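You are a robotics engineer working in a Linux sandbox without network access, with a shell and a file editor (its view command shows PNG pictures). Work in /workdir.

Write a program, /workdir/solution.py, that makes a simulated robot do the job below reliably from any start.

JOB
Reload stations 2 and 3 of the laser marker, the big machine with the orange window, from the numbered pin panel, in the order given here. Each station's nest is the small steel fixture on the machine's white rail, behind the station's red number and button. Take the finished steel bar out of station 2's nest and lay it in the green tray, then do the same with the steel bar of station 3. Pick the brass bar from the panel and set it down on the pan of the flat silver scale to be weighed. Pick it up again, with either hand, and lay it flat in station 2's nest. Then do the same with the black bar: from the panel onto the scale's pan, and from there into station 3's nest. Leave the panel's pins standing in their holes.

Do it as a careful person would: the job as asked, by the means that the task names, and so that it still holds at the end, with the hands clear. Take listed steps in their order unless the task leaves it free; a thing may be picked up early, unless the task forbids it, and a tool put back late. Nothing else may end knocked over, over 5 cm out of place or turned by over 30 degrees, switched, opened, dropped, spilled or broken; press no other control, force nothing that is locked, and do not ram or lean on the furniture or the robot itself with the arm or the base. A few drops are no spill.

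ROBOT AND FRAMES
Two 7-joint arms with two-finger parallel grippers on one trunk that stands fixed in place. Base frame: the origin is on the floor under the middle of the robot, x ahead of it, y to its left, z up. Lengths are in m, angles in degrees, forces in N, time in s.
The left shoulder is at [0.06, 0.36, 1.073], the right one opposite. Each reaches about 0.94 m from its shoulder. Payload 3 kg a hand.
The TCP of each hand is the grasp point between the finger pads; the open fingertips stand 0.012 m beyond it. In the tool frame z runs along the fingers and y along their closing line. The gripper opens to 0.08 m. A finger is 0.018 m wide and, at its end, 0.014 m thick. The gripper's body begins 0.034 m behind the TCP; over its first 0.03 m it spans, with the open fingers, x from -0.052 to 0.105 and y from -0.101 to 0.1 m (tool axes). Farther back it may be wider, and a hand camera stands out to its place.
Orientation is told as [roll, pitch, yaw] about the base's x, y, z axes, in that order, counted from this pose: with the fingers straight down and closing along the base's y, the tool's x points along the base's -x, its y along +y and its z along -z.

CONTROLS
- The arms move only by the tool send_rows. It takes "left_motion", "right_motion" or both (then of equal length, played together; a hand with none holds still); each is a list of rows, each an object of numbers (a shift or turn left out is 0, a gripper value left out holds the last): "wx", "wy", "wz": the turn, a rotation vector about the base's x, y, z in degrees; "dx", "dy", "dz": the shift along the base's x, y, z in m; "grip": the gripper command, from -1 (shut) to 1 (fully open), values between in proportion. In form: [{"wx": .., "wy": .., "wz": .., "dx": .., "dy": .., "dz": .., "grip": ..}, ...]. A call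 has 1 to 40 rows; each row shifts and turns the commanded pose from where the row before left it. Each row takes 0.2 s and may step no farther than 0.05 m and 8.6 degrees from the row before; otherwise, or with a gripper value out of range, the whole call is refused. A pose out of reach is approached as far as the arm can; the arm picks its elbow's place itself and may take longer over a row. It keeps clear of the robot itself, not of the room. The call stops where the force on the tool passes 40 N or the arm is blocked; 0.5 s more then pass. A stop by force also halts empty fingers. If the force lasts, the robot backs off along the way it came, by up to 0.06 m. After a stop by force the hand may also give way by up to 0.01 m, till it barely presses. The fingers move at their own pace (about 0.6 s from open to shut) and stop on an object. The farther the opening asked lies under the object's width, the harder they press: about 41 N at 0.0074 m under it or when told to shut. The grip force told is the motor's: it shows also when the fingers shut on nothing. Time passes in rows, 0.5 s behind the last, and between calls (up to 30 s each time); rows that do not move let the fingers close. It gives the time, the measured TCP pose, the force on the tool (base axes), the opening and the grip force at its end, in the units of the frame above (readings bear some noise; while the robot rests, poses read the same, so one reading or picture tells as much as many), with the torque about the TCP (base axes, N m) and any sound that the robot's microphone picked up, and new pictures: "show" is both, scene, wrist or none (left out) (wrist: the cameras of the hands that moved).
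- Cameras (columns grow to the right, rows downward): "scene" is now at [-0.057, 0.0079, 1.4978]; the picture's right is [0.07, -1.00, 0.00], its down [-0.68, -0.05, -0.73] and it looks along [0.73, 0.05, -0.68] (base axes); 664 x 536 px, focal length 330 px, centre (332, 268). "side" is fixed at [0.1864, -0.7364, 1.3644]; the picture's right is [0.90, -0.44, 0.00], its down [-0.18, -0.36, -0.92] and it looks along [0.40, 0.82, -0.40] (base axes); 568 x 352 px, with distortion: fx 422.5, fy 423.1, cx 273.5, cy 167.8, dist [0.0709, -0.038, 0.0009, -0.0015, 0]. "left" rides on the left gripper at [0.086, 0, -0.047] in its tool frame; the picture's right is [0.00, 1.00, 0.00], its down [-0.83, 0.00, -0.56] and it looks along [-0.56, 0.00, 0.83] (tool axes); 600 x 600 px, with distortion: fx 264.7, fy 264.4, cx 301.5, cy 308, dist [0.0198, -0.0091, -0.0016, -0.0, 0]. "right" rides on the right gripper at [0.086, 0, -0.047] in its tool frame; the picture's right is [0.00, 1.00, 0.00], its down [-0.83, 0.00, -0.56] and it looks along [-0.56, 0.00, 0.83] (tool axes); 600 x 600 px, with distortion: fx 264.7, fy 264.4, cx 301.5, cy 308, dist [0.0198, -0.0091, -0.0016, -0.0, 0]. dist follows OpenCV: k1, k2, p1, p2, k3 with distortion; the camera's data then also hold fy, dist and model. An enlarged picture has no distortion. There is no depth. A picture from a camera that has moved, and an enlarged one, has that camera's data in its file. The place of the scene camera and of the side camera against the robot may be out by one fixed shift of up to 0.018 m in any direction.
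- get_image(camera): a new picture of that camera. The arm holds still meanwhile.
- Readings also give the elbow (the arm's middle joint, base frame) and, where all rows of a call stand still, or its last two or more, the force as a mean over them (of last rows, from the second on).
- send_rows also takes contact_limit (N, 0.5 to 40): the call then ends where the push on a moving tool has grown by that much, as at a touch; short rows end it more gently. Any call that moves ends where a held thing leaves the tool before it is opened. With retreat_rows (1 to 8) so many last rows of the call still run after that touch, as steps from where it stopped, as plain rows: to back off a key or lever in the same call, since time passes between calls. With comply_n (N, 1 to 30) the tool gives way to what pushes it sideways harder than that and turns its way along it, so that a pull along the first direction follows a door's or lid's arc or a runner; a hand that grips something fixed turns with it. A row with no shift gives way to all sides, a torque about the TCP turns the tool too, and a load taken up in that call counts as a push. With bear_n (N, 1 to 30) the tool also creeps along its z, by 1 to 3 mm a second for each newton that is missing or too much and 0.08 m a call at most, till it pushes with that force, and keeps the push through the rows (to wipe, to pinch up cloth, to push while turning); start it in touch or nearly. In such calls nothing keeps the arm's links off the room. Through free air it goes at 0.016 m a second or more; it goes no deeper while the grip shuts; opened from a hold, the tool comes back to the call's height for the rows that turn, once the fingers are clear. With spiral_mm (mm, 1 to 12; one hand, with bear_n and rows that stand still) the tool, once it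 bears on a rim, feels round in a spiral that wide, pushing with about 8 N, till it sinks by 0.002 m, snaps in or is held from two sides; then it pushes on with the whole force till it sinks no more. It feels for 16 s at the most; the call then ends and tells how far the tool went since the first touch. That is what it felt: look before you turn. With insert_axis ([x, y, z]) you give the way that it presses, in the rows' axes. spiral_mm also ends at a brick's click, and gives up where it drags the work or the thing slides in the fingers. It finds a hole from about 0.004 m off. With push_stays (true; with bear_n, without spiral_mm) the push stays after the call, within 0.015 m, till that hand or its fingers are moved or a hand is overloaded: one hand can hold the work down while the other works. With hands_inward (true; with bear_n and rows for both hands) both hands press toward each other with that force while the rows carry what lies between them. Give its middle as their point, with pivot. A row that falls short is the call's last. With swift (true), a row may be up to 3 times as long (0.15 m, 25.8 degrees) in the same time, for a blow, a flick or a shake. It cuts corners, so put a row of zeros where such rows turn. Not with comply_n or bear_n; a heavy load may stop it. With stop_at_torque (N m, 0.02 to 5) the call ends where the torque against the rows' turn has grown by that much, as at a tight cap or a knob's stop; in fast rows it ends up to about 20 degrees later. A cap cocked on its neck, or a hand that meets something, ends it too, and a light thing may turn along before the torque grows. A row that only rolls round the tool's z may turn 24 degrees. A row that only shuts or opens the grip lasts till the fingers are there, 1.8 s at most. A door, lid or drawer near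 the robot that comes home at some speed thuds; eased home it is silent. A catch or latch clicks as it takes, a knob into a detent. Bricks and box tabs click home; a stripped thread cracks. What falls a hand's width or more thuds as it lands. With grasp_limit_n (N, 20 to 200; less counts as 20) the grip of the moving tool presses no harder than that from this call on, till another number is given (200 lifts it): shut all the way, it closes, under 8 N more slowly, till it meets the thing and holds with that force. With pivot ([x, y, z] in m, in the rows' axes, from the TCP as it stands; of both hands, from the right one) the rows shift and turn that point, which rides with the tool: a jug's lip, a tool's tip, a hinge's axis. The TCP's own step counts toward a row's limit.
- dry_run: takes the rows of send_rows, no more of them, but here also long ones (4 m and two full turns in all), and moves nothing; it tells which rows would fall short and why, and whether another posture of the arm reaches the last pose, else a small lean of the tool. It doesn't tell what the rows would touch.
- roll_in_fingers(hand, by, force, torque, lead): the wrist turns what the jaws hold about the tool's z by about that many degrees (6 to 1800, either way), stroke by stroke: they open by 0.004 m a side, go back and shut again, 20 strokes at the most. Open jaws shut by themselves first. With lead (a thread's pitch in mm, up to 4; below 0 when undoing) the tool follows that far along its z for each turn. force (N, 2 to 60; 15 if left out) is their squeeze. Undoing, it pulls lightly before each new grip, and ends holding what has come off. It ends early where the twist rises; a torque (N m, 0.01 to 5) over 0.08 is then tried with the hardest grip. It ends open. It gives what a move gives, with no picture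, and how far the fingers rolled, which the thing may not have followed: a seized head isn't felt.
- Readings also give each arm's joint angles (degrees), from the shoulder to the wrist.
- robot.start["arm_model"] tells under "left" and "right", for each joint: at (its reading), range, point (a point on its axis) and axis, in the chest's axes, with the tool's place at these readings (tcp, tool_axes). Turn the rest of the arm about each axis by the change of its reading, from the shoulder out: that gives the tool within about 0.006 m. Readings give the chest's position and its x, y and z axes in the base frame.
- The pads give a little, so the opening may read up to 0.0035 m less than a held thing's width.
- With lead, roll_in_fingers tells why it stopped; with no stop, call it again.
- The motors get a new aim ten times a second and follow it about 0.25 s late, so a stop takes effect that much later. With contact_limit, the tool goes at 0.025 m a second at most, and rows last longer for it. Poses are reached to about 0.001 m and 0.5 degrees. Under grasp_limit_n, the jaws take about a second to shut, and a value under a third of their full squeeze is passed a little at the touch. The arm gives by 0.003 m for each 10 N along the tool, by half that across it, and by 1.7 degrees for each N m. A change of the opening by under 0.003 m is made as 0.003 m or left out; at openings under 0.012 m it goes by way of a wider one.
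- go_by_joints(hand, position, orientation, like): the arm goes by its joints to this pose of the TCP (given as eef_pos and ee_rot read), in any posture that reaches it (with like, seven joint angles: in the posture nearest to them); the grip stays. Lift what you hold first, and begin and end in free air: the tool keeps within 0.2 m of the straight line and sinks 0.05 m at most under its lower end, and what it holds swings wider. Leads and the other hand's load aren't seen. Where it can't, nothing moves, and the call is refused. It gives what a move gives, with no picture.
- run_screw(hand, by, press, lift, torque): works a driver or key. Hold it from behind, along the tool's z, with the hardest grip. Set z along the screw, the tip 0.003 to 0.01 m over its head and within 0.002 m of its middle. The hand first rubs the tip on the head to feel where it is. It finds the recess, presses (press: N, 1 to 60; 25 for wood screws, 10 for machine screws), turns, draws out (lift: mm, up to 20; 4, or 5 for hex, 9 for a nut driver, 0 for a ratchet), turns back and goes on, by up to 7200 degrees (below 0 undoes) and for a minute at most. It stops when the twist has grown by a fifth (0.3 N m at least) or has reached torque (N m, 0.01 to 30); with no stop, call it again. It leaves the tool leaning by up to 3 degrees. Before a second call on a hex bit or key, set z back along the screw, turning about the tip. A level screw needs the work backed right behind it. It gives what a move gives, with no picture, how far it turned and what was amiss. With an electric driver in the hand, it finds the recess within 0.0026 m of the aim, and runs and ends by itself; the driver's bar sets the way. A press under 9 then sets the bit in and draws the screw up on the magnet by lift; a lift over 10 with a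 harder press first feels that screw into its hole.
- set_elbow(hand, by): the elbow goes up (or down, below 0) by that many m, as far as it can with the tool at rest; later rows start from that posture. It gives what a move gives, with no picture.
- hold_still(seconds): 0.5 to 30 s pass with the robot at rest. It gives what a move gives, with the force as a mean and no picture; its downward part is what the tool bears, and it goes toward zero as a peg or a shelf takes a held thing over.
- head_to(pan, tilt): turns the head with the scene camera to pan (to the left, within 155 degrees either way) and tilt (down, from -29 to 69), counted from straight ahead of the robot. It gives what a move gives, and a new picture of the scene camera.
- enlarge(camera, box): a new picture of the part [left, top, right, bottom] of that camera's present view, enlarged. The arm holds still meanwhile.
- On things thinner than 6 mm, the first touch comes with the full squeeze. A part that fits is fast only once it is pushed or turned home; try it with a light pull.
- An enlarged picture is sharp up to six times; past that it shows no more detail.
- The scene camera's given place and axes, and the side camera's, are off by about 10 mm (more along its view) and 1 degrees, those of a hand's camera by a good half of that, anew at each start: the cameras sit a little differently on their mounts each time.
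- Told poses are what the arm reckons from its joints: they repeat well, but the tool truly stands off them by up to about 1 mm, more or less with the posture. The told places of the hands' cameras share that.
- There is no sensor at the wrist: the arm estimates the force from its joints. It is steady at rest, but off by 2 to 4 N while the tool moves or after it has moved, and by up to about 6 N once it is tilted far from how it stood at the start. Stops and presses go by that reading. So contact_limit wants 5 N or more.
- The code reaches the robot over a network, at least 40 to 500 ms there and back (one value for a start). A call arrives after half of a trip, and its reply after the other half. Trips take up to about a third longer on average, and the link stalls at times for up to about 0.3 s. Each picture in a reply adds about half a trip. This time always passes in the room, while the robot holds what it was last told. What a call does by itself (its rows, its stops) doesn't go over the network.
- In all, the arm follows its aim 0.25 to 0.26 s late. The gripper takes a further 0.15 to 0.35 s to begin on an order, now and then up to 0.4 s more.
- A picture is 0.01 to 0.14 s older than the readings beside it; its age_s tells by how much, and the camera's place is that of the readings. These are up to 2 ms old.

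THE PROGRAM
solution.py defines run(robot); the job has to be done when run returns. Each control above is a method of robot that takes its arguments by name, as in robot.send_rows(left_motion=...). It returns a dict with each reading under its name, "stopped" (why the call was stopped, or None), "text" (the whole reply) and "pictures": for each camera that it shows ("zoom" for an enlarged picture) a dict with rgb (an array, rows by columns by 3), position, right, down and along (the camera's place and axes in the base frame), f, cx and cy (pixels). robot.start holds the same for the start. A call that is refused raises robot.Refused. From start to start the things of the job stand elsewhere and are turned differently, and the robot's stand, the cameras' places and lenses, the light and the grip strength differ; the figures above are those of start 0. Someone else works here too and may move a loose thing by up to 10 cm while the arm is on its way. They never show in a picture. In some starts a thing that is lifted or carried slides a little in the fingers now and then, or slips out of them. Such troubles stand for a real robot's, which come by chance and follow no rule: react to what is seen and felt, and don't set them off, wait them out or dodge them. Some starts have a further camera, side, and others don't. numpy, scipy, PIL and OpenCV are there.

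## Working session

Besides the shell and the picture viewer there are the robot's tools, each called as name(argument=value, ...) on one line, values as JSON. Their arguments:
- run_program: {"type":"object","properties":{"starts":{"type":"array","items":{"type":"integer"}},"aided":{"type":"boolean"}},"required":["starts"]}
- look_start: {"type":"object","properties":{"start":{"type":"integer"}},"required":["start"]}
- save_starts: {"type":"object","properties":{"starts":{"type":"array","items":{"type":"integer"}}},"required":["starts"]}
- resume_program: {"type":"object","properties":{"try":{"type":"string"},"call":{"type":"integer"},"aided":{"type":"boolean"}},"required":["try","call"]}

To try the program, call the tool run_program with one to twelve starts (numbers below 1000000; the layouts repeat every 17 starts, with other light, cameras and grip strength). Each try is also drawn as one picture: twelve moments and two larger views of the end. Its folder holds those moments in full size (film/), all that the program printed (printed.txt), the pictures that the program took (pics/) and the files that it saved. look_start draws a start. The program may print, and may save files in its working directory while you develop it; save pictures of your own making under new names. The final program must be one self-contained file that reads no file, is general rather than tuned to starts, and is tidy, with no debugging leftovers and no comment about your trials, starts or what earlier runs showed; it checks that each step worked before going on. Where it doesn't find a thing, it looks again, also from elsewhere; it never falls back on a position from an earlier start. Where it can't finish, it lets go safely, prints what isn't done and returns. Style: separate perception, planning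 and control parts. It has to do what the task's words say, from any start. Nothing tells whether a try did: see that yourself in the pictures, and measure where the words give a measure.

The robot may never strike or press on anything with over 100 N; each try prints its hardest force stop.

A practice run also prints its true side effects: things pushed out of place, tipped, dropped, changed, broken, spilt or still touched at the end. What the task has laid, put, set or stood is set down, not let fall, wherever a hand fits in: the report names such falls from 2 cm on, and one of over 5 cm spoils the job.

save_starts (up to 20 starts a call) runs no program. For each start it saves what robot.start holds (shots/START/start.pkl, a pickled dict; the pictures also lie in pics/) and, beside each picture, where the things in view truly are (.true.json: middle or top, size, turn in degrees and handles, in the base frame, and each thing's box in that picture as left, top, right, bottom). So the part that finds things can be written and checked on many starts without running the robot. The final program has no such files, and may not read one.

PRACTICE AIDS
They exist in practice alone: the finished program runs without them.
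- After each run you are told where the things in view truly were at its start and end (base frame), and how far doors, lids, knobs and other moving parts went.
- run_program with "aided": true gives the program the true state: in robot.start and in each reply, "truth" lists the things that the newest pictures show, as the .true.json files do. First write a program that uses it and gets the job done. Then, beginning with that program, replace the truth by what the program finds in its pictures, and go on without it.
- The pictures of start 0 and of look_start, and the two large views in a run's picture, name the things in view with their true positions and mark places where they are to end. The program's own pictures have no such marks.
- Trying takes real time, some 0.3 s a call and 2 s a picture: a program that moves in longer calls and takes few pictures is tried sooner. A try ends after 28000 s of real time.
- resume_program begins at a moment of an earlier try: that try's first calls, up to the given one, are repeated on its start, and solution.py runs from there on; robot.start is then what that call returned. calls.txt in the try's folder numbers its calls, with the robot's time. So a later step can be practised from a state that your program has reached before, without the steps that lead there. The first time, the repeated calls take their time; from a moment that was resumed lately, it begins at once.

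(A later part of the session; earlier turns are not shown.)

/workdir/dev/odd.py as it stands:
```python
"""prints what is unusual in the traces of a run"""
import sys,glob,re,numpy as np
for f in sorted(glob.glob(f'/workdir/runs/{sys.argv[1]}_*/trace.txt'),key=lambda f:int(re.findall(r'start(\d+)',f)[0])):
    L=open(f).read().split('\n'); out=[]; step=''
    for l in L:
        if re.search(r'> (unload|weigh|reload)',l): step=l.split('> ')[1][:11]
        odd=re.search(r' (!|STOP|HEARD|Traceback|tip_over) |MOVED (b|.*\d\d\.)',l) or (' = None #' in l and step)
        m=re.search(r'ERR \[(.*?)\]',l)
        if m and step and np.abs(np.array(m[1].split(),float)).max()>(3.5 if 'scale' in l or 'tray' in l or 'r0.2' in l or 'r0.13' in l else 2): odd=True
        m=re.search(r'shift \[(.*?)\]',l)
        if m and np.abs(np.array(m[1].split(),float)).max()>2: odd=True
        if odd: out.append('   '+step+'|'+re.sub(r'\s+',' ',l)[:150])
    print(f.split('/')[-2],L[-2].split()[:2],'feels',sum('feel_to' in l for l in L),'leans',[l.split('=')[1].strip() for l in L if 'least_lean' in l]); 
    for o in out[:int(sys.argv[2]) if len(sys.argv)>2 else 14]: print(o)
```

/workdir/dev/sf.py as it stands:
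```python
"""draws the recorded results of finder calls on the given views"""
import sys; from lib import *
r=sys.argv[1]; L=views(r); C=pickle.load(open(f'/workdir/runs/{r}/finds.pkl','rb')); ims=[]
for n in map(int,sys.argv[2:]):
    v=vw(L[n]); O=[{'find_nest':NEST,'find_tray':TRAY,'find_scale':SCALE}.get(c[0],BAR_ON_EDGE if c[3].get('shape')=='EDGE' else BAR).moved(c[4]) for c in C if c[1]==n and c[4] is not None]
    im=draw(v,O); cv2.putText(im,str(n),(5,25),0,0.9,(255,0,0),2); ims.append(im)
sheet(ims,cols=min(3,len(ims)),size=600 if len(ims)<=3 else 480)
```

run_program(starts=[17,18,19,20,21,22,23,24,25,26], aided=true)

```text
start 17: the program ran to its end; ended at 306 s after 212 calls; force stops 0; side effects: none; picture: runs/012_start17/film.png
truly, at the start (base frame, m): steel bar middle [0.858, -0.231, 0.921], turned 135.0 degrees; done tray top [0.358, 0.052, 0.879], turned 135.0 degrees; steel bar middle [0.681, -0.408, 0.921], turned 135.0 degrees; brass bar middle [0.722, 0.318, 0.965], turned 135.0 degrees; parts scale pan top [0.537, 0.121, 0.894], turned -135.0 degrees; station two nest top [0.858, -0.231, 0.918], turned 135.0 degrees; black aluminium bar middle [0.672, 0.368, 0.965], turned 135.0 degrees; station three nest top [0.681, -0.408, 0.918], turned 135.0 degrees; station three button flap middle [0.613, -0.353, 0.893], turned to -0.0 degrees (shut 0.0, open 115.0); station three start button middle [0.618, -0.358, 0.891], slid to -0.0 (shut 0.0, open 0.004); station three upper jaw middle [0.732, -0.459, 0.931], slid to -0.0 (shut 0.0, open 0.004); locating pin middle [0.646, 0.357, 0.963], turned 135.0 degrees; locating pin middle [0.661, 0.342, 0.963], turned 135.0 degrees; station three lower jaw middle [0.732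, -0.459, 0.911], slid to -0.0 (shut 0.0, open 0.004); parts scale tare button middle [0.424, 0.156, 0.894], slid to -0.0 (shut 0.0, open 0.002); parts scale middle [0.524, 0.134, 0.885], turned -135.0 degrees
truly, at the end (base frame, m): steel bar middle [0.335, 0.079, 0.882], turned 131.0 degrees; done tray top [0.358, 0.052, 0.879], turned 135.0 degrees; steel bar middle [0.383, 0.029, 0.882], turned 136.0 degrees; brass bar middle [0.859, -0.23, 0.921], turned 135.0 degrees; parts scale pan top [0.537, 0.121, 0.894], turned -135.0 degrees; station two nest top [0.858, -0.231, 0.918], turned 135.0 degrees; black aluminium bar middle [0.681, -0.408, 0.921], turned 135.0 degrees; station three nest top [0.681, -0.408, 0.918], turned 135.0 degrees; station three button flap middle [0.613, -0.353, 0.893], turned to -0.0 degrees (shut 0.0, open 115.0); station three start button middle [0.618, -0.358, 0.891], slid to -0.0 (shut 0.0, open 0.004); locating pin middle [0.646, 0.357, 0.963], turned 135.0 degrees; locating pin middle [0.661, 0.342, 0.963], turned 135.0 degrees; locating pin middle [0.683, 0.394, 0.963], turned 135.0 degrees; locating pin middle [0.698, 0.379, 0.963], turned 135.0 degrees; station three upper jaw middle [0.732, -0.459, 0.931], slid to -0.0 (shut 0.0, open 0.004); station four button flap middle [0.436, -0.529, 0.893], turned to -0.0 degrees (shut 0.0, open 115.0)
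truly, parts that move: station three button flap turns from 0 (shut) to 115 (open) degrees: -0 at the start, -0 to -0 on the way, -0 at the end; station three start button slides from 0 (shut) to 4 (open) mm: -0 at the start, -0 to -0 on the way, -0 at the end; station three upper jaw slides from 0 (shut) to 4 (open) mm: -0 at the start, -0 to -0 on the way, -0 at the end; station three lower jaw slides from 0 (shut) to 4 (open) mm: -0 at the start, -0 to -0 on the way, -0 at the end; parts scale tare button slides from 0 (shut) to 2 (open) mm: -0 at the start, -0 to -0 on the way, -0 at the end; station four button flap turns from 0 (shut) to 115 (open) degrees: -0 at the start, -0 to -0 on the way, -0 at the end; station two upper jaw slides from 0 (shut) to 4 (open) mm: -0 at the start, -0 to -0 on the way, -0 at the end; station two lower jaw slides from 0 (shut) to 4 (open) mm: -0 at the start, -0 to -0 on the way, -0 at the end

start 18: the program ran to its end; ended at 407 s after 229 calls; force stops 0; side effects: none; picture: runs/012_start18/film.png
truly, at the start (base frame, m): steel bar middle [0.858, -0.231, 0.921], turned 135.0 degrees; done tray top [0.364, 0.046, 0.879], turned 135.0 degrees; steel bar middle [0.681, -0.408, 0.921], turned 135.0 degrees; brass bar middle [0.722, 0.318, 0.965], turned 135.0 degrees; parts scale pan top [0.543, 0.115, 0.894], turned -135.0 degrees; station two nest top [0.858, -0.231, 0.918], turned 135.0 degrees; black aluminium bar middle [0.672, 0.368, 0.965], turned 135.0 degrees; station three nest top [0.681, -0.408, 0.918], turned 135.0 degrees; station three button flap middle [0.613, -0.353, 0.893], turned to -0.0 degrees (shut 0.0, open 115.0); station three start button middle [0.618, -0.358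, 0.891], slid to -0.0 (shut 0.0, open 0.004); station three upper jaw middle [0.732, -0.459, 0.931], slid to -0.0 (shut 0.0, open 0.004); station three lower jaw middle [0.732, -0.459, 0.911], slid to -0.0 (shut 0.0, open 0.004); station two button flap middle [0.79, -0.176, 0.893], turned to -0.0 degrees (shut 0.0, open 115.0); station two start button middle [0.795, -0.181, 0.891], slid to -0.0 (shut 0.0, open 0.004); locating pin middle [0.646, 0.357, 0.963], turned 135.0 degrees; parts scale tare button middle [0.43, 0.149, 0.894], slid to -0.0 (shut 0.0, open 0.002)
truly, at the end (base frame, m): steel bar middle [0.342, 0.074, 0.882], turned 135.0 degrees; done tray top [0.364, 0.046, 0.879], turned 135.0 degrees; steel bar middle [0.391, 0.022, 0.882], turned 137.0 degrees; brass bar middle [0.859, -0.231, 0.921], turned 135.0 degrees; parts scale pan top [0.543, 0.115, 0.894], turned -135.0 degrees; station two nest top [0.858, -0.231, 0.918], turned 135.0 degrees; black aluminium bar middle [0.681, -0.408, 0.921], turned 135.0 degrees; station three nest top [0.681, -0.408, 0.918], turned 135.0 degrees; station three button flap middle [0.613, -0.353, 0.893], turned to -0.0 degrees (shut 0.0, open 115.0); station three start button middle [0.618, -0.358, 0.891], slid to -0.0 (shut 0.0, open 0.004); locating pin middle [0.646, 0.357, 0.963], turned 135.0 degrees; locating pin middle [0.683, 0.394, 0.963], turned 135.0 degrees; station three upper jaw middle [0.732, -0.459, 0.931], slid to -0.0 (shut 0.0, open 0.004); station four button flap middle [0.436, -0.529, 0.893], turned to -0.0 degrees (shut 0.0, open 115.0); station four start button middle [0.441, -0.534, 0.891], slid to -0.0 (shut 0.0, open 0.004); station three lower jaw middle [0.732, -0.459, 0.911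], slid to -0.0 (shut 0.0, open 0.004)
truly, parts that move: station three button flap turns from 0 (shut) to 115 (open) degrees: -0 at the start, -0 to -0 on the way, -0 at the end; station three start button slides from 0 (shut) to 4 (open) mm: -0 at the start, -0 to -0 on the way, -0 at the end; station three upper jaw slides from 0 (shut) to 4 (open) mm: -0 at the start, -0 to -0 on the way, -0 at the end; station three lower jaw slides from 0 (shut) to 4 (open) mm: -0 at the start, -0 to -0 on the way, -0 at the end; station two button flap turns from 0 (shut) to 115 (open) degrees: -0 at the start, -0 to -0 on the way, -0 at the end; station two start button slides from 0 (shut) to 4 (open) mm: -0 at the start, -0 to -0 on the way, -0 at the end; parts scale tare button slides from 0 (shut) to 2 (open) mm: -0 at the start, -0 to -0 on the way, -0 at the end; station four button flap turns from 0 (shut) to 115 (open) degrees: -0 at the start, -0 to -0 on the way, -0 at the end

start 19: the program ran to its end; ended at 287 s after 223 calls; force stops 0; side effects: none; picture: runs/012_start19/film.png
truly, at the start (base frame, m): steel bar middle [0.858, -0.231, 0.921], turned 135.0 degrees; done tray top [0.373, 0.037, 0.88], turned 135.0 degrees; steel bar middle [0.681, -0.408, 0.921], turned 135.0 degrees; brass bar middle [0.722, 0.318, 0.965], turned 135.0 degrees; parts scale pan top [0.551, 0.106, 0.894], turned -135.0 degrees; station two nest top [0.858, -0.231, 0.918], turned 135.0 degrees; black aluminium bar middle [0.672, 0.368, 0.965], turned 135.0 degrees; station three nest top [0.681, -0.408, 0.918], turned 135.0 degrees; locating pin middle [0.646, 0.357, 0.963], turned 135.0 degrees; locating pin middle [0.661, 0.342, 0.963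], turned 135.0 degrees; parts scale tare button middle [0.439, 0.141, 0.894], slid to -0.0 (shut 0.0, open 0.002); locating pin middle [0.696, 0.307, 0.963], turned 135.0 degrees; parts scale middle [0.539, 0.119, 0.885], turned -135.0 degrees; locating pin middle [0.711, 0.292, 0.963], turned 135.0 degrees; locating pin middle [0.683, 0.394, 0.963], turned 135.0 degrees; locating pin middle [0.698, 0.379, 0.963], turned 135.0 degrees
truly, at the end (base frame, m): steel bar middle [0.349, 0.063, 0.883], turned 138.0 degrees; done tray top [0.372, 0.038, 0.88], turned 135.0 degrees; steel bar middle [0.398, 0.011, 0.883], turned 134.0 degrees; brass bar middle [0.858, -0.231, 0.921], turned 135.0 degrees; parts scale pan top [0.551, 0.106, 0.894], turned -135.0 degrees; station two nest top [0.858, -0.231, 0.918], turned 135.0 degrees; black aluminium bar middle [0.681, -0.407, 0.921], turned 135.0 degrees; station three nest top [0.681, -0.408, 0.918], turned 135.0 degrees; station three button flap middle [0.613, -0.353, 0.893], turned to -0.0 degrees (shut 0.0, open 115.0); station three start button middle [0.618, -0.358, 0.891], slid to -0.0 (shut 0.0, open 0.004); locating pin middle [0.646, 0.357, 0.963], turned 135.0 degrees; locating pin middle [0.661, 0.342, 0.963], turned 135.0 degrees; locating pin middle [0.683, 0.394, 0.963], turned 135.0 degrees; locating pin middle [0.698, 0.379, 0.963], turned 135.0 degrees; station three upper jaw middle [0.732, -0.459, 0.931], slid to -0.0 (shut 0.0, open 0.004); station four button flap middle [0.436, -0.529, 0.893], turned to -0.0 degrees (shut 0.0, open 115.0)
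truly, parts that move: parts scale tare button slides from 0 (shut) to 2 (open) mm: -0 at the start, -0 to -0 on the way, -0 at the end; station three button flap turns from 0 (shut) to 115 (open) degrees: -0 at the start, -0 to -0 on the way, -0 at the end; station three start button slides from 0 (shut) to 4 (open) mm: -0 at the start, -0 to -0 on the way, -0 at the end; station three upper jaw slides from 0 (shut) to 4 (open) mm: -0 at the start, -0 to -0 on the way, -0 at the end; station four button flap turns from 0 (shut) to 115 (open) degrees: -0 at the start, -0 to -0 on the way, -0 at the end; station two upper jaw slides from 0 (shut) to 4 (open) mm: -0 at the start, -0 to -0 on the way, -0 at the end; station two lower jaw slides from 0 (shut) to 4 (open) mm: -0 at the start, -0 to -0 on the way, -0 at the end; station two start button slides from 0 (shut) to 4 (open) mm: -0 at the start, -0 to -0 on the way, -0 at the end

start 20: the program ran to its end; ended at 277 s after 203 calls; force stops 0; side effects: none; picture: runs/012_start20/film.png
truly, at the start (base frame, m): steel bar middle [0.858, -0.16, 0.921], turned 135.0 degrees; done tray top [0.36, 0.121, 0.879], turned 135.0 degrees; steel bar middle [0.681, -0.337, 0.921], turned 135.0 degrees; brass bar middle [0.722, 0.388, 0.965], turned 135.0 degrees; parts scale pan top [0.539, 0.19, 0.894], turned -135.0 degrees; station two nest top [0.858, -0.16, 0.918], turned 135.0 degrees; black aluminium bar middle [0.672, 0.439, 0.965], turned 135.0 degrees; station three nest top [0.681, -0.337, 0.918], turned 135.0 degrees; locating pin middle [0.661, 0.413, 0.963], turned 135.0 degrees; locating pin middle [0.646, 0.428, 0.963], turned 135.0 degrees; locating pin middle [0.696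, 0.378, 0.963], turned 135.0 degrees; locating pin middle [0.711, 0.362, 0.963], turned 135.0 degrees; locating pin middle [0.747, 0.327, 0.963], turned 135.0 degrees; locating pin middle [0.698, 0.45, 0.963], turned 135.0 degrees; locating pin middle [0.683, 0.465, 0.963], turned 135.0 degrees; locating pin middle [0.762, 0.312, 0.963], turned 135.0 degrees
truly, at the end (base frame, m): steel bar middle [0.335, 0.146, 0.882], turned 135.0 degrees; done tray top [0.36, 0.121, 0.879], turned 135.0 degrees; steel bar middle [0.381, 0.099, 0.882], turned 131.0 degrees; brass bar middle [0.858, -0.16, 0.921], turned 135.0 degrees; parts scale pan top [0.539, 0.19, 0.894], turned -135.0 degrees; station two nest top [0.858, -0.16, 0.918], turned 135.0 degrees; black aluminium bar middle [0.681, -0.337, 0.921], turned 135.0 degrees; station three nest top [0.681, -0.337, 0.918], turned 135.0 degrees; station three button flap middle [0.613, -0.282, 0.893], turned to -0.0 degrees (shut 0.0, open 115.0); station three start button middle [0.618, -0.287, 0.891], slid to -0.0 (shut 0.0, open 0.004); locating pin middle [0.646, 0.428, 0.963], turned 135.0 degrees; locating pin middle [0.661, 0.413, 0.963], turned 135.0 degrees; station four button flap middle [0.436, -0.459, 0.893], turned to -0.0 degrees (shut 0.0, open 115.0); station four start button middle [0.441, -0.464, 0.891], slid to -0.0 (shut 0.0, open 0.004); locating pin middle [0.683, 0.465, 0.963], turned 135.0 degrees; station three upper jaw middle [0.732, -0.388, 0.931], slid to -0.0 (shut 0.0, open 0.004)
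truly, parts that move: parts scale tare button slides from 0 (shut) to 2 (open) mm: -0 at the start, -0 to -0 on the way, -0 at the end; station three upper jaw slides from 0 (shut) to 4 (open) mm: -0 at the start, -0 to -0 on the way, -0 at the end; station three button flap turns from 0 (shut) to 115 (open) degrees: -0 at the start, -0 to -0 on the way, -0 at the end; station three start button slides from 0 (shut) to 4 (open) mm: -0 at the start, -0 to -0 on the way, -0 at the end; station four button flap turns from 0 (shut) to 115 (open) degrees: -0 at the start, -0 to -0 on the way, -0 at the end; station four start button slides from 0 (shut) to 4 (open) mm: -0 at the start, -0 to -0 on the way, -0 at the end; station two upper jaw slides from 0 (shut) to 4 (open) mm: -0 at the start, -0 to -0 on the way, -0 at the end; station two lower jaw slides from 0 (shut) to 4 (open) mm: -0 at the start, -0 to -0 on the way, -0 at the end

start 21: the program ran to its end; ended at 295 s after 211 calls; force stops 0; side effects: none; picture: runs/012_start21/film.png
truly, at the start (base frame, m): steel bar middle [0.823, -0.196, 0.921], turned 135.0 degrees; done tray top [0.421, -0.031, 0.879], turned 135.0 degrees; steel bar middle [0.646, -0.372, 0.921], turned 135.0 degrees; brass bar middle [0.687, 0.353, 0.965], turned 135.0 degrees; parts scale pan top [0.601, 0.037, 0.894], turned -135.0 degrees; station two nest top [0.823, -0.196, 0.918], turned 135.0 degrees; black aluminium bar middle [0.636, 0.404, 0.965], turned 135.0 degrees; station three nest top [0.646, -0.372, 0.918], turned 135.0 degrees; locating pin middle [0.661, 0.342, 0.963], turned 135.0 degrees; locating pin middle [0.676, 0.327, 0.963], turned 135.0 degrees; locating pin middle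 [0.625, 0.378, 0.963], turned 135.0 degrees; locating pin middle [0.61, 0.393, 0.963], turned 135.0 degrees; locating pin middle [0.711, 0.292, 0.963], turned 135.0 degrees; locating pin middle [0.727, 0.277, 0.963], turned 135.0 degrees; station three button flap middle [0.577, -0.317, 0.893], turned to -0.0 degrees (shut 0.0, open 115.0); station three start button middle [0.583, -0.322, 0.891], slid to -0.0 (shut 0.0, open 0.004)
truly, at the end (base frame, m): steel bar middle [0.398, -0.006, 0.882], turned 135.0 degrees; done tray top [0.422, -0.031, 0.879], turned 135.0 degrees; steel bar middle [0.447, -0.057, 0.882], turned 134.0 degrees; brass bar middle [0.822, -0.196, 0.921], turned 135.0 degrees; parts scale pan top [0.601, 0.037, 0.894], turned -135.0 degrees; station two nest top [0.823, -0.196, 0.918], turned 135.0 degrees; black aluminium bar middle [0.646, -0.373, 0.921], turned 135.0 degrees; station three nest top [0.646, -0.372, 0.918], turned 135.0 degrees; station three button flap middle [0.577, -0.317, 0.893], turned to -0.0 degrees (shut 0.0, open 115.0); station three start button middle [0.583, -0.322, 0.891], slid to -0.0 (shut 0.0, open 0.004); locating pin middle [0.61, 0.393, 0.963], turned 135.0 degrees; locating pin middle [0.625, 0.378, 0.963], turned 135.0 degrees; locating pin middle [0.647, 0.43, 0.963], turned 135.0 degrees; locating pin middle [0.662, 0.415, 0.963], turned 135.0 degrees; station three upper jaw middle [0.697, -0.423, 0.931], slid to -0.0 (shut 0.0, open 0.004); locating pin middle [0.661, 0.342, 0.963], turned 135.0 degrees
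truly, parts that move: station three button flap turns from 0 (shut) to 115 (open) degrees: -0 at the start, -0 to -0 on the way, -0 at the end; station three start button slides from 0 (shut) to 4 (open) mm: -0 at the start, -0 to -0 on the way, -0 at the end; station three upper jaw slides from 0 (shut) to 4 (open) mm: -0 at the start, -0 to -0 on the way, -0 at the end; station two upper jaw slides from 0 (shut) to 4 (open) mm: -0 at the start, -0 to -0 on the way, -0 at the end; station two lower jaw slides from 0 (shut) to 4 (open) mm: -0 at the start, -0 to -0 on the way, -0 at the end; station two start button slides from 0 (shut) to 4 (open) mm: -0 at the start, -0 to -0 on the way, -0 at the end; station two button flap turns from 0 (shut) to 115 (open) degrees: -0 at the start, -0 to -0 on the way, -0 at the end; station two swivel head turns from 0 (shut) to 180 (open) degrees: 0 at the start, 0 to 0 on the way, 0 at the end

start 22: the program ran to its end; ended at 251 s after 201 calls; force stops 0; side effects: none; picture: runs/012_start22/film.png
truly, at the start (base frame, m): steel bar middle [0.787, -0.16, 0.921], turned 135.0 degrees; done tray top [0.386, 0.004, 0.879], turned 135.0 degrees; steel bar middle [0.61, -0.337, 0.921], turned 135.0 degrees; brass bar middle [0.652, 0.388, 0.965], turned 135.0 degrees; parts scale pan top [0.565, 0.073, 0.894], turned -135.0 degrees; station two nest top [0.787, -0.16, 0.918], turned 135.0 degrees; black aluminium bar middle [0.601, 0.439, 0.965], turned 135.0 degrees; station three nest top [0.61, -0.337, 0.918], turned 135.0 degrees; locating pin middle [0.676, 0.327, 0.963], turned 135.0 degrees; locating pin middle [0.641, 0.362, 0.963], turned 135.0 degrees; locating pin middle [0.691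, 0.312, 0.963], turned 135.0 degrees; locating pin middle [0.626, 0.378, 0.963], turned 135.0 degrees; locating pin middle [0.727, 0.276, 0.963], turned 135.0 degrees; locating pin middle [0.59, 0.413, 0.963], turned 135.0 degrees; locating pin middle [0.713, 0.364, 0.963], turned 135.0 degrees; locating pin middle [0.742, 0.261, 0.963], turned 135.0 degrees
truly, at the end (base frame, m): steel bar middle [0.363, 0.029, 0.882], turned 135.0 degrees; done tray top [0.386, 0.004, 0.879], turned 135.0 degrees; steel bar middle [0.411, -0.02, 0.882], turned 136.0 degrees; brass bar middle [0.787, -0.159, 0.921], turned 135.0 degrees; parts scale pan top [0.565, 0.073, 0.894], turned -135.0 degrees; station two nest top [0.787, -0.16, 0.918], turned 135.0 degrees; black aluminium bar middle [0.611, -0.337, 0.921], turned 135.0 degrees; station three nest top [0.61, -0.337, 0.918], turned 135.0 degrees; locating pin middle [0.575, 0.428, 0.963], turned 135.0 degrees; locating pin middle [0.59, 0.413, 0.963], turned 135.0 degrees; station three button flap middle [0.542, -0.282, 0.893], turned to -0.0 degrees (shut 0.0, open 115.0); locating pin middle [0.612, 0.465, 0.963], turned 135.0 degrees; station three start button middle [0.547, -0.287, 0.891], slid to -0.0 (shut 0.0, open 0.004); station three upper jaw middle [0.661, -0.388, 0.931], slid to -0.0 (shut 0.0, open 0.004); locating pin middle [0.627, 0.45, 0.963], turned 135.0 degrees; locating pin middle [0.626, 0.378, 0.963], turned 135.0 degrees
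truly, parts that move: station three upper jaw slides from 0 (shut) to 4 (open) mm: -0 at the start, -0 to -0 on the way, -0 at the end; station three button flap turns from 0 (shut) to 115 (open) degrees: -0 at the start, -0 to -0 on the way, -0 at the end; station three start button slides from 0 (shut) to 4 (open) mm: -0 at the start, -0 to -0 on the way, -0 at the end; station two upper jaw slides from 0 (shut) to 4 (open) mm: -0 at the start, -0 to -0 on the way, -0 at the end; station two lower jaw slides from 0 (shut) to 4 (open) mm: -0 at the start, -0 to -0 on the way, -0 at the end; station two start button slides from 0 (shut) to 4 (open) mm: -0 at the start, -0 to -0 on the way, -0 at the end; station two button flap turns from 0 (shut) to 115 (open) degrees: -0 at the start, -0 to -0 on the way, -0 at the end; station two swivel head turns from 0 (shut) to 180 (open) degrees: 0 at the start, 0 to 0 on the way, 0 at the end

start 23: the program ran to its end; ended at 254 s after 214 calls; force stops 0; side effects: none; picture: runs/012_start23/film.png
truly, at the start (base frame, m): steel bar middle [0.823, -0.196, 0.921], turned 135.0 degrees; done tray top [0.324, 0.086, 0.879], turned 135.0 degrees; steel bar middle [0.646, -0.372, 0.921], turned 135.0 degrees; brass bar middle [0.687, 0.353, 0.965], turned 135.0 degrees; parts scale pan top [0.503, 0.155, 0.894], turned -135.0 degrees; station two nest top [0.823, -0.196, 0.918], turned 135.0 degrees; black aluminium bar middle [0.636, 0.404, 0.965], turned 135.0 degrees; station three nest top [0.646, -0.372, 0.918], turned 135.0 degrees; locating pin middle [0.625, 0.378, 0.963], turned 135.0 degrees; locating pin middle [0.61, 0.393, 0.963], turned 135.0 degrees; locating pin middle [0.661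, 0.342, 0.963], turned 135.0 degrees; locating pin middle [0.676, 0.327, 0.963], turned 135.0 degrees; locating pin middle [0.662, 0.415, 0.963], turned 135.0 degrees; locating pin middle [0.647, 0.43, 0.963], turned 135.0 degrees; locating pin middle [0.698, 0.379, 0.963], turned 135.0 degrees; locating pin middle [0.713, 0.364, 0.963], turned 135.0 degrees
truly, at the end (base frame, m): steel bar middle [0.298, 0.11, 0.882], turned 134.0 degrees; done tray top [0.324, 0.086, 0.879], turned 135.0 degrees; steel bar middle [0.348, 0.062, 0.882], turned 135.0 degrees; brass bar middle [0.823, -0.195, 0.921], turned 135.0 degrees; parts scale pan top [0.503, 0.155, 0.894], turned -135.0 degrees; station two nest top [0.823, -0.196, 0.918], turned 135.0 degrees; black aluminium bar middle [0.646, -0.373, 0.921], turned 135.0 degrees; station three nest top [0.646, -0.372, 0.918], turned 135.0 degrees; station three button flap middle [0.577, -0.317, 0.893], turned to -0.0 degrees (shut 0.0, open 115.0); locating pin middle [0.61, 0.393, 0.963], turned 135.0 degrees; station three start button middle [0.583, -0.322, 0.891], slid to -0.0 (shut 0.0, open 0.004); locating pin middle [0.625, 0.378, 0.963], turned 135.0 degrees; locating pin middle [0.647, 0.43, 0.963], turned 135.0 degrees; locating pin middle [0.662, 0.415, 0.963], turned 135.0 degrees; station three upper jaw middle [0.697, -0.423, 0.931], slid to -0.0 (shut 0.0, open 0.004); locating pin middle [0.661, 0.342, 0.963], turned 135.0 degrees
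truly, parts that move: station three upper jaw slides from 0 (shut) to 4 (open) mm: -0 at the start, -0 to -0 on the way, -0 at the end; station three button flap turns from 0 (shut) to 115 (open) degrees: -0 at the start, -0 to -0 on the way, -0 at the end; station three start button slides from 0 (shut) to 4 (open) mm: -0 at the start, -0 to -0 on the way, -0 at the end; station two upper jaw slides from 0 (shut) to 4 (open) mm: -0 at the start, -0 to -0 on the way, -0 at the end; station two lower jaw slides from 0 (shut) to 4 (open) mm: -0 at the start, -0 to -0 on the way, -0 at the end; station two start button slides from 0 (shut) to 4 (open) mm: -0 at the start, -0 to -0 on the way, -0 at the end; station two button flap turns from 0 (shut) to 115 (open) degrees: -0 at the start, -0 to -0 on the way, -0 at the end; station two swivel head turns from 0 (shut) to 180 (open) degrees: 0 at the start, 0 to 0 on the way, 0 at the end

start 24: the program ran to its end; ended at 646 s after 220 calls; force stops 0; side effects: bar on the floor; bar was dropped, not set down; picture: runs/012_start24/film.png
truly, at the start (base frame, m): steel bar middle [0.823, -0.196, 0.921], turned 135.0 degrees; done tray top [0.338, 0.072, 0.88], turned 135.0 degrees; steel bar middle [0.646, -0.372, 0.921], turned 135.0 degrees; brass bar middle [0.687, 0.353, 0.965], turned 135.0 degrees; parts scale pan top [0.517, 0.141, 0.894], turned -135.0 degrees; station two nest top [0.823, -0.196, 0.918], turned 135.0 degrees; black aluminium bar middle [0.636, 0.404, 0.965], turned 135.0 degrees; station three nest top [0.646, -0.372, 0.918], turned 135.0 degrees; locating pin middle [0.661, 0.342, 0.963], turned 135.0 degrees; locating pin middle [0.676, 0.327, 0.963], turned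 135.0 degrees; locating pin middle [0.625, 0.378, 0.963], turned 135.0 degrees; locating pin middle [0.61, 0.393, 0.963], turned 135.0 degrees; locating pin middle [0.711, 0.292, 0.963], turned 135.0 degrees; locating pin middle [0.727, 0.277, 0.963], turned 135.0 degrees; locating pin middle [0.698, 0.379, 0.963], turned 135.0 degrees; locating pin middle [0.713, 0.364, 0.963], turned 135.0 degrees
truly, at the end (base frame, m): steel bar middle [0.688, -0.148, 0.003], turned -70.0 degrees; done tray top [0.338, 0.072, 0.88], turned 135.0 degrees; steel bar middle [0.314, 0.098, 0.883], turned 137.0 degrees; brass bar middle [0.687, 0.353, 0.965], turned 135.0 degrees; parts scale pan top [0.517, 0.141, 0.894], turned -135.0 degrees; station two nest top [0.823, -0.196, 0.918], turned 135.0 degrees; black aluminium bar middle [0.636, 0.404, 0.965], turned 135.0 degrees; station three nest top [0.646, -0.372, 0.918], turned 135.0 degrees; station three button flap middle [0.577, -0.317, 0.893], turned to -0.0 degrees (shut 0.0, open 115.0); station three start button middle [0.583, -0.322, 0.891], slid to -0.0 (shut 0.0, open 0.004); locating pin middle [0.61, 0.393, 0.963], turned 135.0 degrees; locating pin middle [0.625, 0.378, 0.963], turned 135.0 degrees; locating pin middle [0.647, 0.43, 0.963], turned 135.0 degrees; locating pin middle [0.662, 0.415, 0.963], turned 135.0 degrees; station three upper jaw middle [0.697, -0.423, 0.931], slid to -0.0 (shut 0.0, open 0.004); locating pin middle [0.661, 0.342, 0.963], turned 135.0 degrees
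truly, parts that move: station three button flap turns from 0 (shut) to 115 (open) degrees: -0 at the start, -0 to -0 on the way, -0 at the end; station three start button slides from 0 (shut) to 4 (open) mm: -0 at the start, -0 to -0 on the way, -0 at the end; station three upper jaw slides from 0 (shut) to 4 (open) mm: -0 at the start, -0 to -0 on the way, -0 at the end; station two upper jaw slides from 0 (shut) to 4 (open) mm: -0 at the start, -0 to -0 on the way, -0 at the end; station two lower jaw slides from 0 (shut) to 4 (open) mm: -0 at the start, -0 to -0 on the way, -0 at the end; station two start button slides from 0 (shut) to 4 (open) mm: -0 at the start, -0 to -0 on the way, -0 at the end; station two button flap turns from 0 (shut) to 115 (open) degrees: -0 at the start, -0 to -0 on the way, -0 at the end; station two swivel head turns from 0 (shut) to 180 (open) degrees: 0 at the start, 0 to 0 on the way, 0 at the end
Stopped: the hand met something. Not done: lay the steel bar of station 3 in the tray; weigh the brass bar; lay the brass bar in station 2; weigh the black bar; lay the black bar in station 3.

start 25: the program ran to its end; ended at 275 s after 208 calls; force stops 0; side effects: none; picture: runs/012_start25/film.png
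truly, at the start (base frame, m): steel bar middle [0.858, -0.16, 0.921], turned 135.0 degrees; done tray top [0.455, 0.003, 0.879], turned 135.0 degrees; steel bar middle [0.681, -0.337, 0.921], turned 135.0 degrees; brass bar middle [0.722, 0.388, 0.965], turned 135.0 degrees; parts scale pan top [0.635, 0.073, 0.894], turned -134.0 degrees; station two nest top [0.858, -0.16, 0.918], turned 135.0 degrees; black aluminium bar middle [0.672, 0.439, 0.965], turned 135.0 degrees; station three nest top [0.681, -0.337, 0.918], turned 135.0 degrees; locating pin middle [0.661, 0.413, 0.963], turned 135.0 degrees; locating pin middle [0.696, 0.378, 0.963], turned 135.0 degrees; locating pin middle [0.646, 0.428, 0.963], turned 135.0 degrees; locating pin middle [0.711, 0.362, 0.963], turned 135.0 degrees; locating pin middle [0.747, 0.327, 0.963], turned 135.0 degrees; locating pin middle [0.762, 0.312, 0.963], turned 135.0 degrees; parts scale tare button middle [0.522, 0.106, 0.896], slid to -0.0 (shut 0.0, open 0.002); locating pin middle [0.698, 0.45, 0.963], turned 135.0 degrees
truly, at the end (base frame, m): steel bar middle [0.427, 0.023, 0.882], turned 131.0 degrees; done tray top [0.455, 0.003, 0.879], turned 135.0 degrees; steel bar middle [0.48, -0.022, 0.882], turned 136.0 degrees; brass bar middle [0.858, -0.16, 0.921], turned 135.0 degrees; parts scale pan top [0.635, 0.072, 0.894], turned -134.0 degrees; station two nest top [0.858, -0.16, 0.918], turned 135.0 degrees; black aluminium bar middle [0.68, -0.337, 0.921], turned 135.0 degrees; station three nest top [0.681, -0.337, 0.918], turned 135.0 degrees; station three button flap middle [0.613, -0.282, 0.893], turned to -0.0 degrees (shut 0.0, open 115.0); station three start button middle [0.618, -0.287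, 0.891], slid to -0.0 (shut 0.0, open 0.004); locating pin middle [0.646, 0.428, 0.963], turned 135.0 degrees; locating pin middle [0.661, 0.413, 0.963], turned 135.0 degrees; station four button flap middle [0.436, -0.459, 0.893], turned to -0.0 degrees (shut 0.0, open 115.0); station four start button middle [0.441, -0.464, 0.891], slid to -0.0 (shut 0.0, open 0.004); locating pin middle [0.683, 0.465, 0.963], turned 135.0 degrees; station three upper jaw middle [0.732, -0.388, 0.931], slid to -0.0 (shut 0.0, open 0.004)
truly, parts that move: parts scale tare button slides from 0 (shut) to 2 (open) mm: -0 at the start, -0 to -0 on the way, -0 at the end; station three upper jaw slides from 0 (shut) to 4 (open) mm: -0 at the start, -0 to -0 on the way, -0 at the end; station three button flap turns from 0 (shut) to 115 (open) degrees: -0 at the start, -0 to -0 on the way, -0 at the end; station three start button slides from 0 (shut) to 4 (open) mm: -0 at the start, -0 to -0 on the way, -0 at the end; station three lower jaw slides from 0 (shut) to 4 (open) mm: -0 at the start, -0 to -0 on the way, -0 at the end; station four button flap turns from 0 (shut) to 115 (open) degrees: -0 at the start, -0 to -0 on the way, -0 at the end; station four start button slides from 0 (shut) to 4 (open) mm: -0 at the start, -0 to -0 on the way, -0 at the end; station two upper jaw slides from 0 (shut) to 4 (open) mm: -0 at the start, -0 to -0 on the way, -0 at the end

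start 26: the program ran to its end; ended at 345 s after 207 calls; force stops 0; side effects: none; picture: runs/012_start26/film.png
truly, at the start (base frame, m): steel bar middle [0.858, -0.231, 0.921], turned 135.0 degrees; done tray top [0.371, 0.038, 0.879], turned 135.0 degrees; steel bar middle [0.681, -0.408, 0.921], turned 135.0 degrees; brass bar middle [0.722, 0.318, 0.965], turned 135.0 degrees; parts scale pan top [0.551, 0.107, 0.894], turned -135.0 degrees; station two nest top [0.858, -0.231, 0.918], turned 135.0 degrees; black aluminium bar middle [0.672, 0.368, 0.965], turned 135.0 degrees; station three nest top [0.681, -0.408, 0.918], turned 135.0 degrees; station three button flap middle [0.613, -0.353, 0.893], turned to -0.0 degrees (shut 0.0, open 115.0); station three start button middle [0.618, -0.358, 0.891], slid to -0.0 (shut 0.0, open 0.004); locating pin middle [0.646, 0.357, 0.963], turned 135.0 degrees; locating pin middle [0.661, 0.342, 0.963], turned 135.0 degrees; parts scale tare button middle [0.438, 0.142, 0.894], slid to -0.0 (shut 0.0, open 0.002); station three upper jaw middle [0.732, -0.459, 0.931], slid to -0.0 (shut 0.0, open 0.004); locating pin middle [0.696, 0.307, 0.963], turned 135.0 degrees; locating pin middle [0.711, 0.292, 0.963], turned 135.0 degrees
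truly, at the end (base frame, m): steel bar middle [0.349, 0.067, 0.882], turned 135.0 degrees; done tray top [0.371, 0.038, 0.879], turned 135.0 degrees; steel bar middle [0.396, 0.013, 0.882], turned 135.0 degrees; brass bar middle [0.858, -0.23, 0.921], turned 135.0 degrees; parts scale pan top [0.551, 0.107, 0.894], turned -135.0 degrees; station two nest top [0.858, -0.231, 0.918], turned 135.0 degrees; black aluminium bar middle [0.682, -0.407, 0.921], turned 135.0 degrees; station three nest top [0.681, -0.408, 0.918], turned 135.0 degrees; station three button flap middle [0.613, -0.353, 0.893], turned to -0.0 degrees (shut 0.0, open 115.0); station three start button middle [0.618, -0.358, 0.891], slid to -0.0 (shut 0.0, open 0.004); locating pin middle [0.646, 0.357, 0.963], turned 135.0 degrees; locating pin middle [0.661, 0.342, 0.963], turned 135.0 degrees; locating pin middle [0.683, 0.394, 0.963], turned 135.0 degrees; locating pin middle [0.698, 0.379, 0.963], turned 135.0 degrees; station three upper jaw middle [0.732, -0.459, 0.931], slid to -0.0 (shut 0.0, open 0.004); station four button flap middle [0.436, -0.529, 0.893], turned to -0.0 degrees (shut 0.0, open 115.0)
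truly, parts that move: station three button flap turns from 0 (shut) to 115 (open) degrees: -0 at the start, -0 to -0 on the way, -0 at the end; station three start button slides from 0 (shut) to 4 (open) mm: -0 at the start, -0 to -0 on the way, -0 at the end; parts scale tare button slides from 0 (shut) to 2 (open) mm: -0 at the start, -0 to -0 on the way, -0 at the end; station three upper jaw slides from 0 (shut) to 4 (open) mm: -0 at the start, -0 to -0 on the way, -0 at the end; station four button flap turns from 0 (shut) to 115 (open) degrees: -0 at the start, -0 to -0 on the way, -0 at the end; station two upper jaw slides from 0 (shut) to 4 (open) mm: -0 at the start, -0 to -0 on the way, -0 at the end; station two lower jaw slides from 0 (shut) to 4 (open) mm: -0 at the start, -0 to -0 on the way, -0 at the end; station two start button slides from 0 (shut) to 4 (open) mm: -0 at the start, -0 to -0 on the way, -0 at the end
```

```bash
cd /workdir; python3 dev/odd.py 012 16 | cut -c1-170
```

```text
012_start17 ['306.1', '212'] feels 12 leans ['16', '0', '0', '0']
012_start18 ['406.4', '229'] feels 12 leans ['16', '0', '0', '0']
   unload 2 0.| 61.9 52 - find_held_bar = (856.4 -233.8 921.4 h43.8) #26 ERR [-3.1 -0.8 0.4] -1.2 tilt 0 shift [-2.1 -0.3 0.6] 
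   weigh black| 231.8 156 - find_bar = None #50 r0.2 l0.000 
   weigh black| 231.8 156 - find_bar = (903.6 341.2 906.5 h-44.8) s0.71 n291 #50 r0.2 l0.051 ERR [ 144.8 -182.7 -58.5] 0.2 tilt 0 cpu14
   weigh black| 251.0 158 ! pick Mishap("the hand can't reach its aim")
   weigh black| 253.8 161 - find_bar = (689.5 462.9 965.5 h-43.9) s0.55 n291 #51 r0.2 l0.000 ERR [79.5 54.7 0.5] 1.1 tilt 0 
   weigh black| 253.8 161 - find_bar = (903.8 341.2 906.5 h135.5) s0.70 n291 #51 r0.2 l0.051 ERR [ 145. -182.8 -58.5] 0.5 tilt 0 cpu14
   weigh black| 272.1 163 ! pick Mishap("the hand can't reach its aim")
   weigh black| 275.0 166 - find_bar = (858.3 297.7 965.5 h-43.3) s0.55 n291 #52 r0.2 l0.000 ERR [ 82. -181.4 0.5] 1.7 tilt 0 
   weigh black| 275.0 166 - find_bar = (910.7 347.6 898.5 h135.6) s0.82 n291 #52 r0.2 l0.051 ERR [ 154.4 -183.2 -66.5] 0.6 tilt 0 cpu13
   weigh black| 293.1 168 ! pick Mishap("the hand can't reach its aim")
   weigh black| 295.9 171 - find_bar = (685.1 452.6 965.5 h-46.8) s0.54 n291 #53 r0.2 l0.000 ERR [69.1 50.6 0.5] -1.8 tilt 0 
   weigh black| 295.9 171 - find_bar = (905.1 343.0 904.3 h135.4) s0.73 n291 #53 r0.2 l0.051 ERR [ 147.1 -182.5 -60.7] 0.4 tilt 0 cpu13
   weigh black| 313.9 173 ! pick Mishap("the hand can't reach its aim")
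   weigh black| 349.9 195 - find_bar = (543.4 114.5 899.4 h45.4) s0.90 n226 #58 r0.008 l0.004 ERR [-0.8 0. 2.4] 0.4 tilt 1 
012_start19 ['287.1', '223'] feels 13 leans ['16', '0', '0', '0']
012_start20 ['277.4', '203'] feels 12 leans ['16', '0', '0', '0']
   reload 2| 179.0 136 - find_held_bar = (873.3 -147.5 941.5 h44.7) #42 ERR [-0.8 -1.2 -2.5] -0.3 tilt 1 shift [ 0.1 -0. -0.1] 
   reload 3| 261.8 192 - find_held_bar = (695.5 -324.5 942.3 h45.1) #55 ERR [ 0. -0.7 -2.7] 0.1 tilt 1 shift [ 0.8 -0.2 -2.3] 
012_start21 ['295.4', '211'] feels 12 leans ['8', '0', '0', '0']
   weigh black| 170.5 149 - find_bar = (645.9 489.9 964.6 h136.9) s0.54 n291 #44 r0.2 l0.000 ERR [67.7 53.7 -0.4] 1.9 tilt 0 
   weigh black| 170.5 149 - find_bar = (896.5 400.6 870.1 h-43.9) s0.52 n291 #44 r0.2 l0.050 ERR [ 181.8 -186.6 -94.9] 1.1 tilt 0 cpu14
   weigh black| 170.5 149 - find_bar = (876.8 429.0 909.7 h44.4) s0.84 n291 #44 r0.2 l0.050 ERR [ 188. -152.6 -55.3] -0.6 tilt 0 cpu14
   weigh black| 202.3 151 ! pick Mishap("the hand can't reach its aim")
   weigh black| 204.4 154 - find_bar = (818.6 329.7 964.6 h-44.1) s0.50 n291 #45 r0.2 l0.000 ERR [ 76.6 -181.6 -0.4] 0.9 tilt 0 
   weigh black| 204.4 154 - find_bar = (865.2 372.1 909.5 h-44.6) s0.70 n291 #45 r0.2 l0.050 ERR [ 139.5 -184.6 -55.5] 0.4 tilt 0 cpu14
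   weigh black| 222.7 156 ! pick Mishap("the hand can't reach its aim")
012_start22 ['251.3', '201'] feels 12 leans ['0', '0', '0', '0']
012_start23 ['253.6', '214'] feels 12 leans ['8', '0', '0', '0']
   reload 3| 220.1 184 MOVED black aluminium bar [-31.8 -62.9 1. ] 136.0
   reload 3| 220.1 185 - find_bar = None #58 r0.008 l0.004 
   reload 3| 239.9 203 - find_held_bar = (659.7 -358.9 942.3 h44.9) #63 ERR [-0.1 0.3 -0.7] -0.1 tilt 0 shift [ 0.1 -0. -2.8] 
012_start24 ['646.1', '220'] feels 9 leans ['8', '0']
   unload 2 0.| 49.3 50 STOP stopped in row 5 (right hand): the held thing left the tool; the commanded pose 
   unload 2 0.| 49.3 50 HEARD heard: thud
   unload 2 0.| 49.3 50 ! put_in_tray Slipped('the bar slipped out of the fingers')
   unload 2 0.| 50.5 51 HEARD heard: thud
   unload 2 0.| 52.0 54 - find_bar = (648.5 -213.8 893.2 h45.0) s0.83 n192 #24 r0.13 l0.032 ERR [113.6 110.1 -27.8] 0.0 tilt 0 cpu16
   unload 2 0.| 71.6 57 - find_bar = None #25 r0.008 l0.004 
   unload 2 0.| 75.1 61 - find_bar = (648.1 -206.3 895.3 h45.0) s0.77 n211 #26 r0.13 l0.032 ERR [118.7 115.7 -25.7] -0.0 tilt 0 cpu14
   unload 2 0.| 93.7 64 - find_bar = None #27 r0.008 l0.004 
   unload 2 0.| 97.1 68 - find_bar = (624.5 -229.2 911.3 h44.8) s0.84 n208 #28 r0.13 l0.032 ERR [ 85.7 116.2 -9.7] -0.2 tilt 0 cpu11
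   unload 2 0.| 111.4 71 - find_bar = None #29 r0.008 l0.004 
   unload 2 0.| 115.0 75 - find_bar = (638.1 -224.4 893.2 h44.9) s0.64 n252 #30 r0.13 l0.032 ERR [ 98.8 109.9 -27.8] -0.1 tilt 0 cpu8
   unload 2 0.| 115.0 75 - find_bar = (714.8 -123.4 924.0 h44.2) s0.72 n291 #30 r0.13 l0.032 ERR [224.4 127.2 3. ] -0.8 tilt 0 cpu8
   unload 2 0.| 135.1 78 - find_bar = (714.3 -113.3 925.9 h53.5) s0.64 n291 #31 r0.008 l0.004 ERR [231.2 134.6 4.9] 8.5 tilt 0 
   unload 2 0.| 135.1 78 > tip_over right steel(714.3 -113.3 925.9 h53.5) 8
   unload 2 0.| 146.8 85 - find_bar = None #32 r0.13 l0.000 
   unload 2 0.| 146.8 85 - find_bar = (799.0 -178.8 900.7 h44.9) s0.61 n291 #32 r0.13 l0.032 ERR [244.8 28.4 -20.3] -0.1 tilt 0 cpu14
012_start25 ['275.4', '208'] feels 12 leans ['16', '0', '0', '0']
   unload 2 0.| 40.0 45 - find_bar = (859.6 -158.6 920.6 h45.3) s0.76 n226 #23 r0.002 l0.000 ERR [ 2.1 -0.1 -0.4] 0.3 tilt 0 
   unload 2 0.| 49.5 50 - find_held_bar = (862.7 -155.7 919.7 h45.9) #24 ERR [ 6.4 -0.3 -1.3] 0.9 tilt 0 shift [ 4.3 -0.1 -0.9] 
012_start26 ['344.4', '207'] feels 12 leans ['16', '0', '0', '0']
```

```bash
cd /workdir && grep -v "find_bar" runs/012_start24/trace.txt | sed -n 8,70p | cut -c1-140; python3 dev/sf.py 012_start24 24 25 28 30 31 32
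```

```text
  36.9  41    - find_nest  = (822.9 -195.7 920.9 h45.0) #21 ERR [ 0.1  0.3 -0.1] -0.0 tilt None 
  40.4  44    - come_down  = None miss [-1.  -0.4 -0.2] 0.46 goal (822.9 -195.7 931.0 h-135.0) 
  44.5  45    - feel_to  = False (822.8 -196.3 924.1 h-134.6) tips 911.0 
  45.8  47    - find_held_bar  = (822.4 -196.2 921.3 h44.4) #23 ERR [-0.5  0.3  0.3] -1.6 tilt 0 shift [-0.9  0.1  0.4] 
  45.8  47   > put_in_tray right steel(823.1 -195.6 920.9 h44.8)
  49.3  50    STOP stopped in row 5 (right hand): the held thing left the tool; the commanded pose 
  49.3  50    HEARD heard: thud
  49.3  50   ! put_in_tray Slipped('the bar slipped out of the fingers')
  49.3  50   > pick right steel(698.4 -127.7 963.7 h44.4) 8
  50.5  51    HEARD heard: thud
 135.1  78    > tip_over right steel(714.3 -113.3 925.9 h53.5) 8
 136.9  79     - come_down  = None miss [ 0.4 -0.4 -0.5] 0.26 goal (714.3 -113.3 941.1 h-126.5) 
 140.2  80     - feel_to  = False (714.3 -113.3 941.1 h-126.5) tips 928.0 
 144.5  81     - feel_to  = False (700.4 -102.9 941.3 h-126.5) tips 928.2 
 182.1  90    - come_down  = None miss [-0.2  0.3 -0. ] 0.21 goal (682.6 -172.3 918.5 h-125.4) 
 186.2  91    - feel_to  = False (682.5 -172.2 912.2 h-125.2) tips 899.1 
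 187.4  92   ! pick Mishap('the fingers have missed the steel bar')
 187.4  92   > pick right steel(682.6 -172.3 908.4 h54.6) 8
 223.3 100    > tip_over right steel(655.6 -219.2 887.4 h44.9) 8
 225.1 101     - come_down  = None miss [-0.3 -0.7 -0.5] 0.36 goal (655.6 -219.2 902.6 h-135.1) 
 228.4 102     - feel_to  = False (656.0 -220.0 902.6 h-135.4) tips 889.4 
 232.5 103     - feel_to  = False (643.5 -207.9 902.6 h-135.4) tips 889.4 
 272.1 112    ! come_down Mishap('the hand met something')
 272.1 112   ! pick Mishap('the hand met something')
 272.1 112   > pick right steel(613.9 -263.6 871.8 h44.9) 8
 312.9 137    - find_nest  = (646.5 -372.5 920.9 h45.0) #44 ERR [-0.  -0.7 -0.1] 0.0 tilt None 
 316.5 140    - come_down  = None miss [0.1 0.7 0.3] 0.36 goal (646.5 -372.5 931.0 h-135.0) 
 320.6 141    - feel_to  = False (646.1 -371.7 924.8 h-134.9) tips 911.7 
 321.9 143    - find_held_bar  = (645.6 -372.8 921.1 h45.9) #46 ERR [-0.9 -0.3  0.1] 0.9 tilt 0 shift [-0.4  0.4  0.2] 
 321.9 143   > put_in_tray right steel(646.1 -372.8 920.9 h45.4)
 327.8 147    - find_tray  = (339.0 72.1 879.8 h45.1) #47 ERR [ 0.8 -0.6 -0.2] 0.1 tilt None 
 336.6 150    - feel_to  = True (314.2 98.4 893.3 h-135.8) tips 880.3 
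 341.5 157    - find_tray  = (338.9 72.6 879.6 h45.1) #49 ERR [ 1.  -0.2 -0.4] 0.1 tilt None 
 341.5 157  > unload 3 -0.035
 341.5 158   - least_lean right (646.5 -372.5 920.9 h45.0) = 0  
 346.6 161   - find_nest  = (646.2 -372.5 921.6 h45.0) #50 ERR [-0.2 -0.5  0.6] 0.0 tilt None 
 346.6 161   > pick right steel(646.2 -372.5 921.6 h45.0) 0
 348.5 164    - find_nest  = (646.3 -372.3 920.8 h44.9) #51 ERR [-0.  -0.4 -0.2] -0.1 tilt None 
 352.1 167    - come_down  = None miss [ 0.1 -0.5 -0.1] 0.27 goal (646.3 -372.3 929.8 h-135.1) 
 355.9 168    - feel_to  = False (646.6 -372.4 924.3 h-135.3) tips 912.3 
 357.2 169   ! pick Mishap('the fingers have missed the steel bar')
 357.2 169   > pick right steel(646.3 -372.3 920.8 h44.9) 0
 429.4 182   ! pick Mishap('the hand met something')
 429.4 182   > pick right steel(646.3 -372.3 920.8 h44.9) 0
 476.7 191   ! pick Mishap('the hand met something')
 476.7 191   > pick right steel(646.3 -372.3 920.8 h44.9) 0
 530.8 200   ! pick Mishap('the hand met something')
 530.8 200   > pick right steel(646.3 -372.3 920.8 h44.9) 0
 586.1 209   ! pick Mishap('the hand met something')
 586.1 209   > pick right steel(646.3 -372.3 920.8 h44.9) 0
 642.0 218   ! pick Mishap('the hand met something')
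 642.0 218  ! unload Mishap('the hand met something')
 642.0 218  > finish 
 646.1 220  END
```

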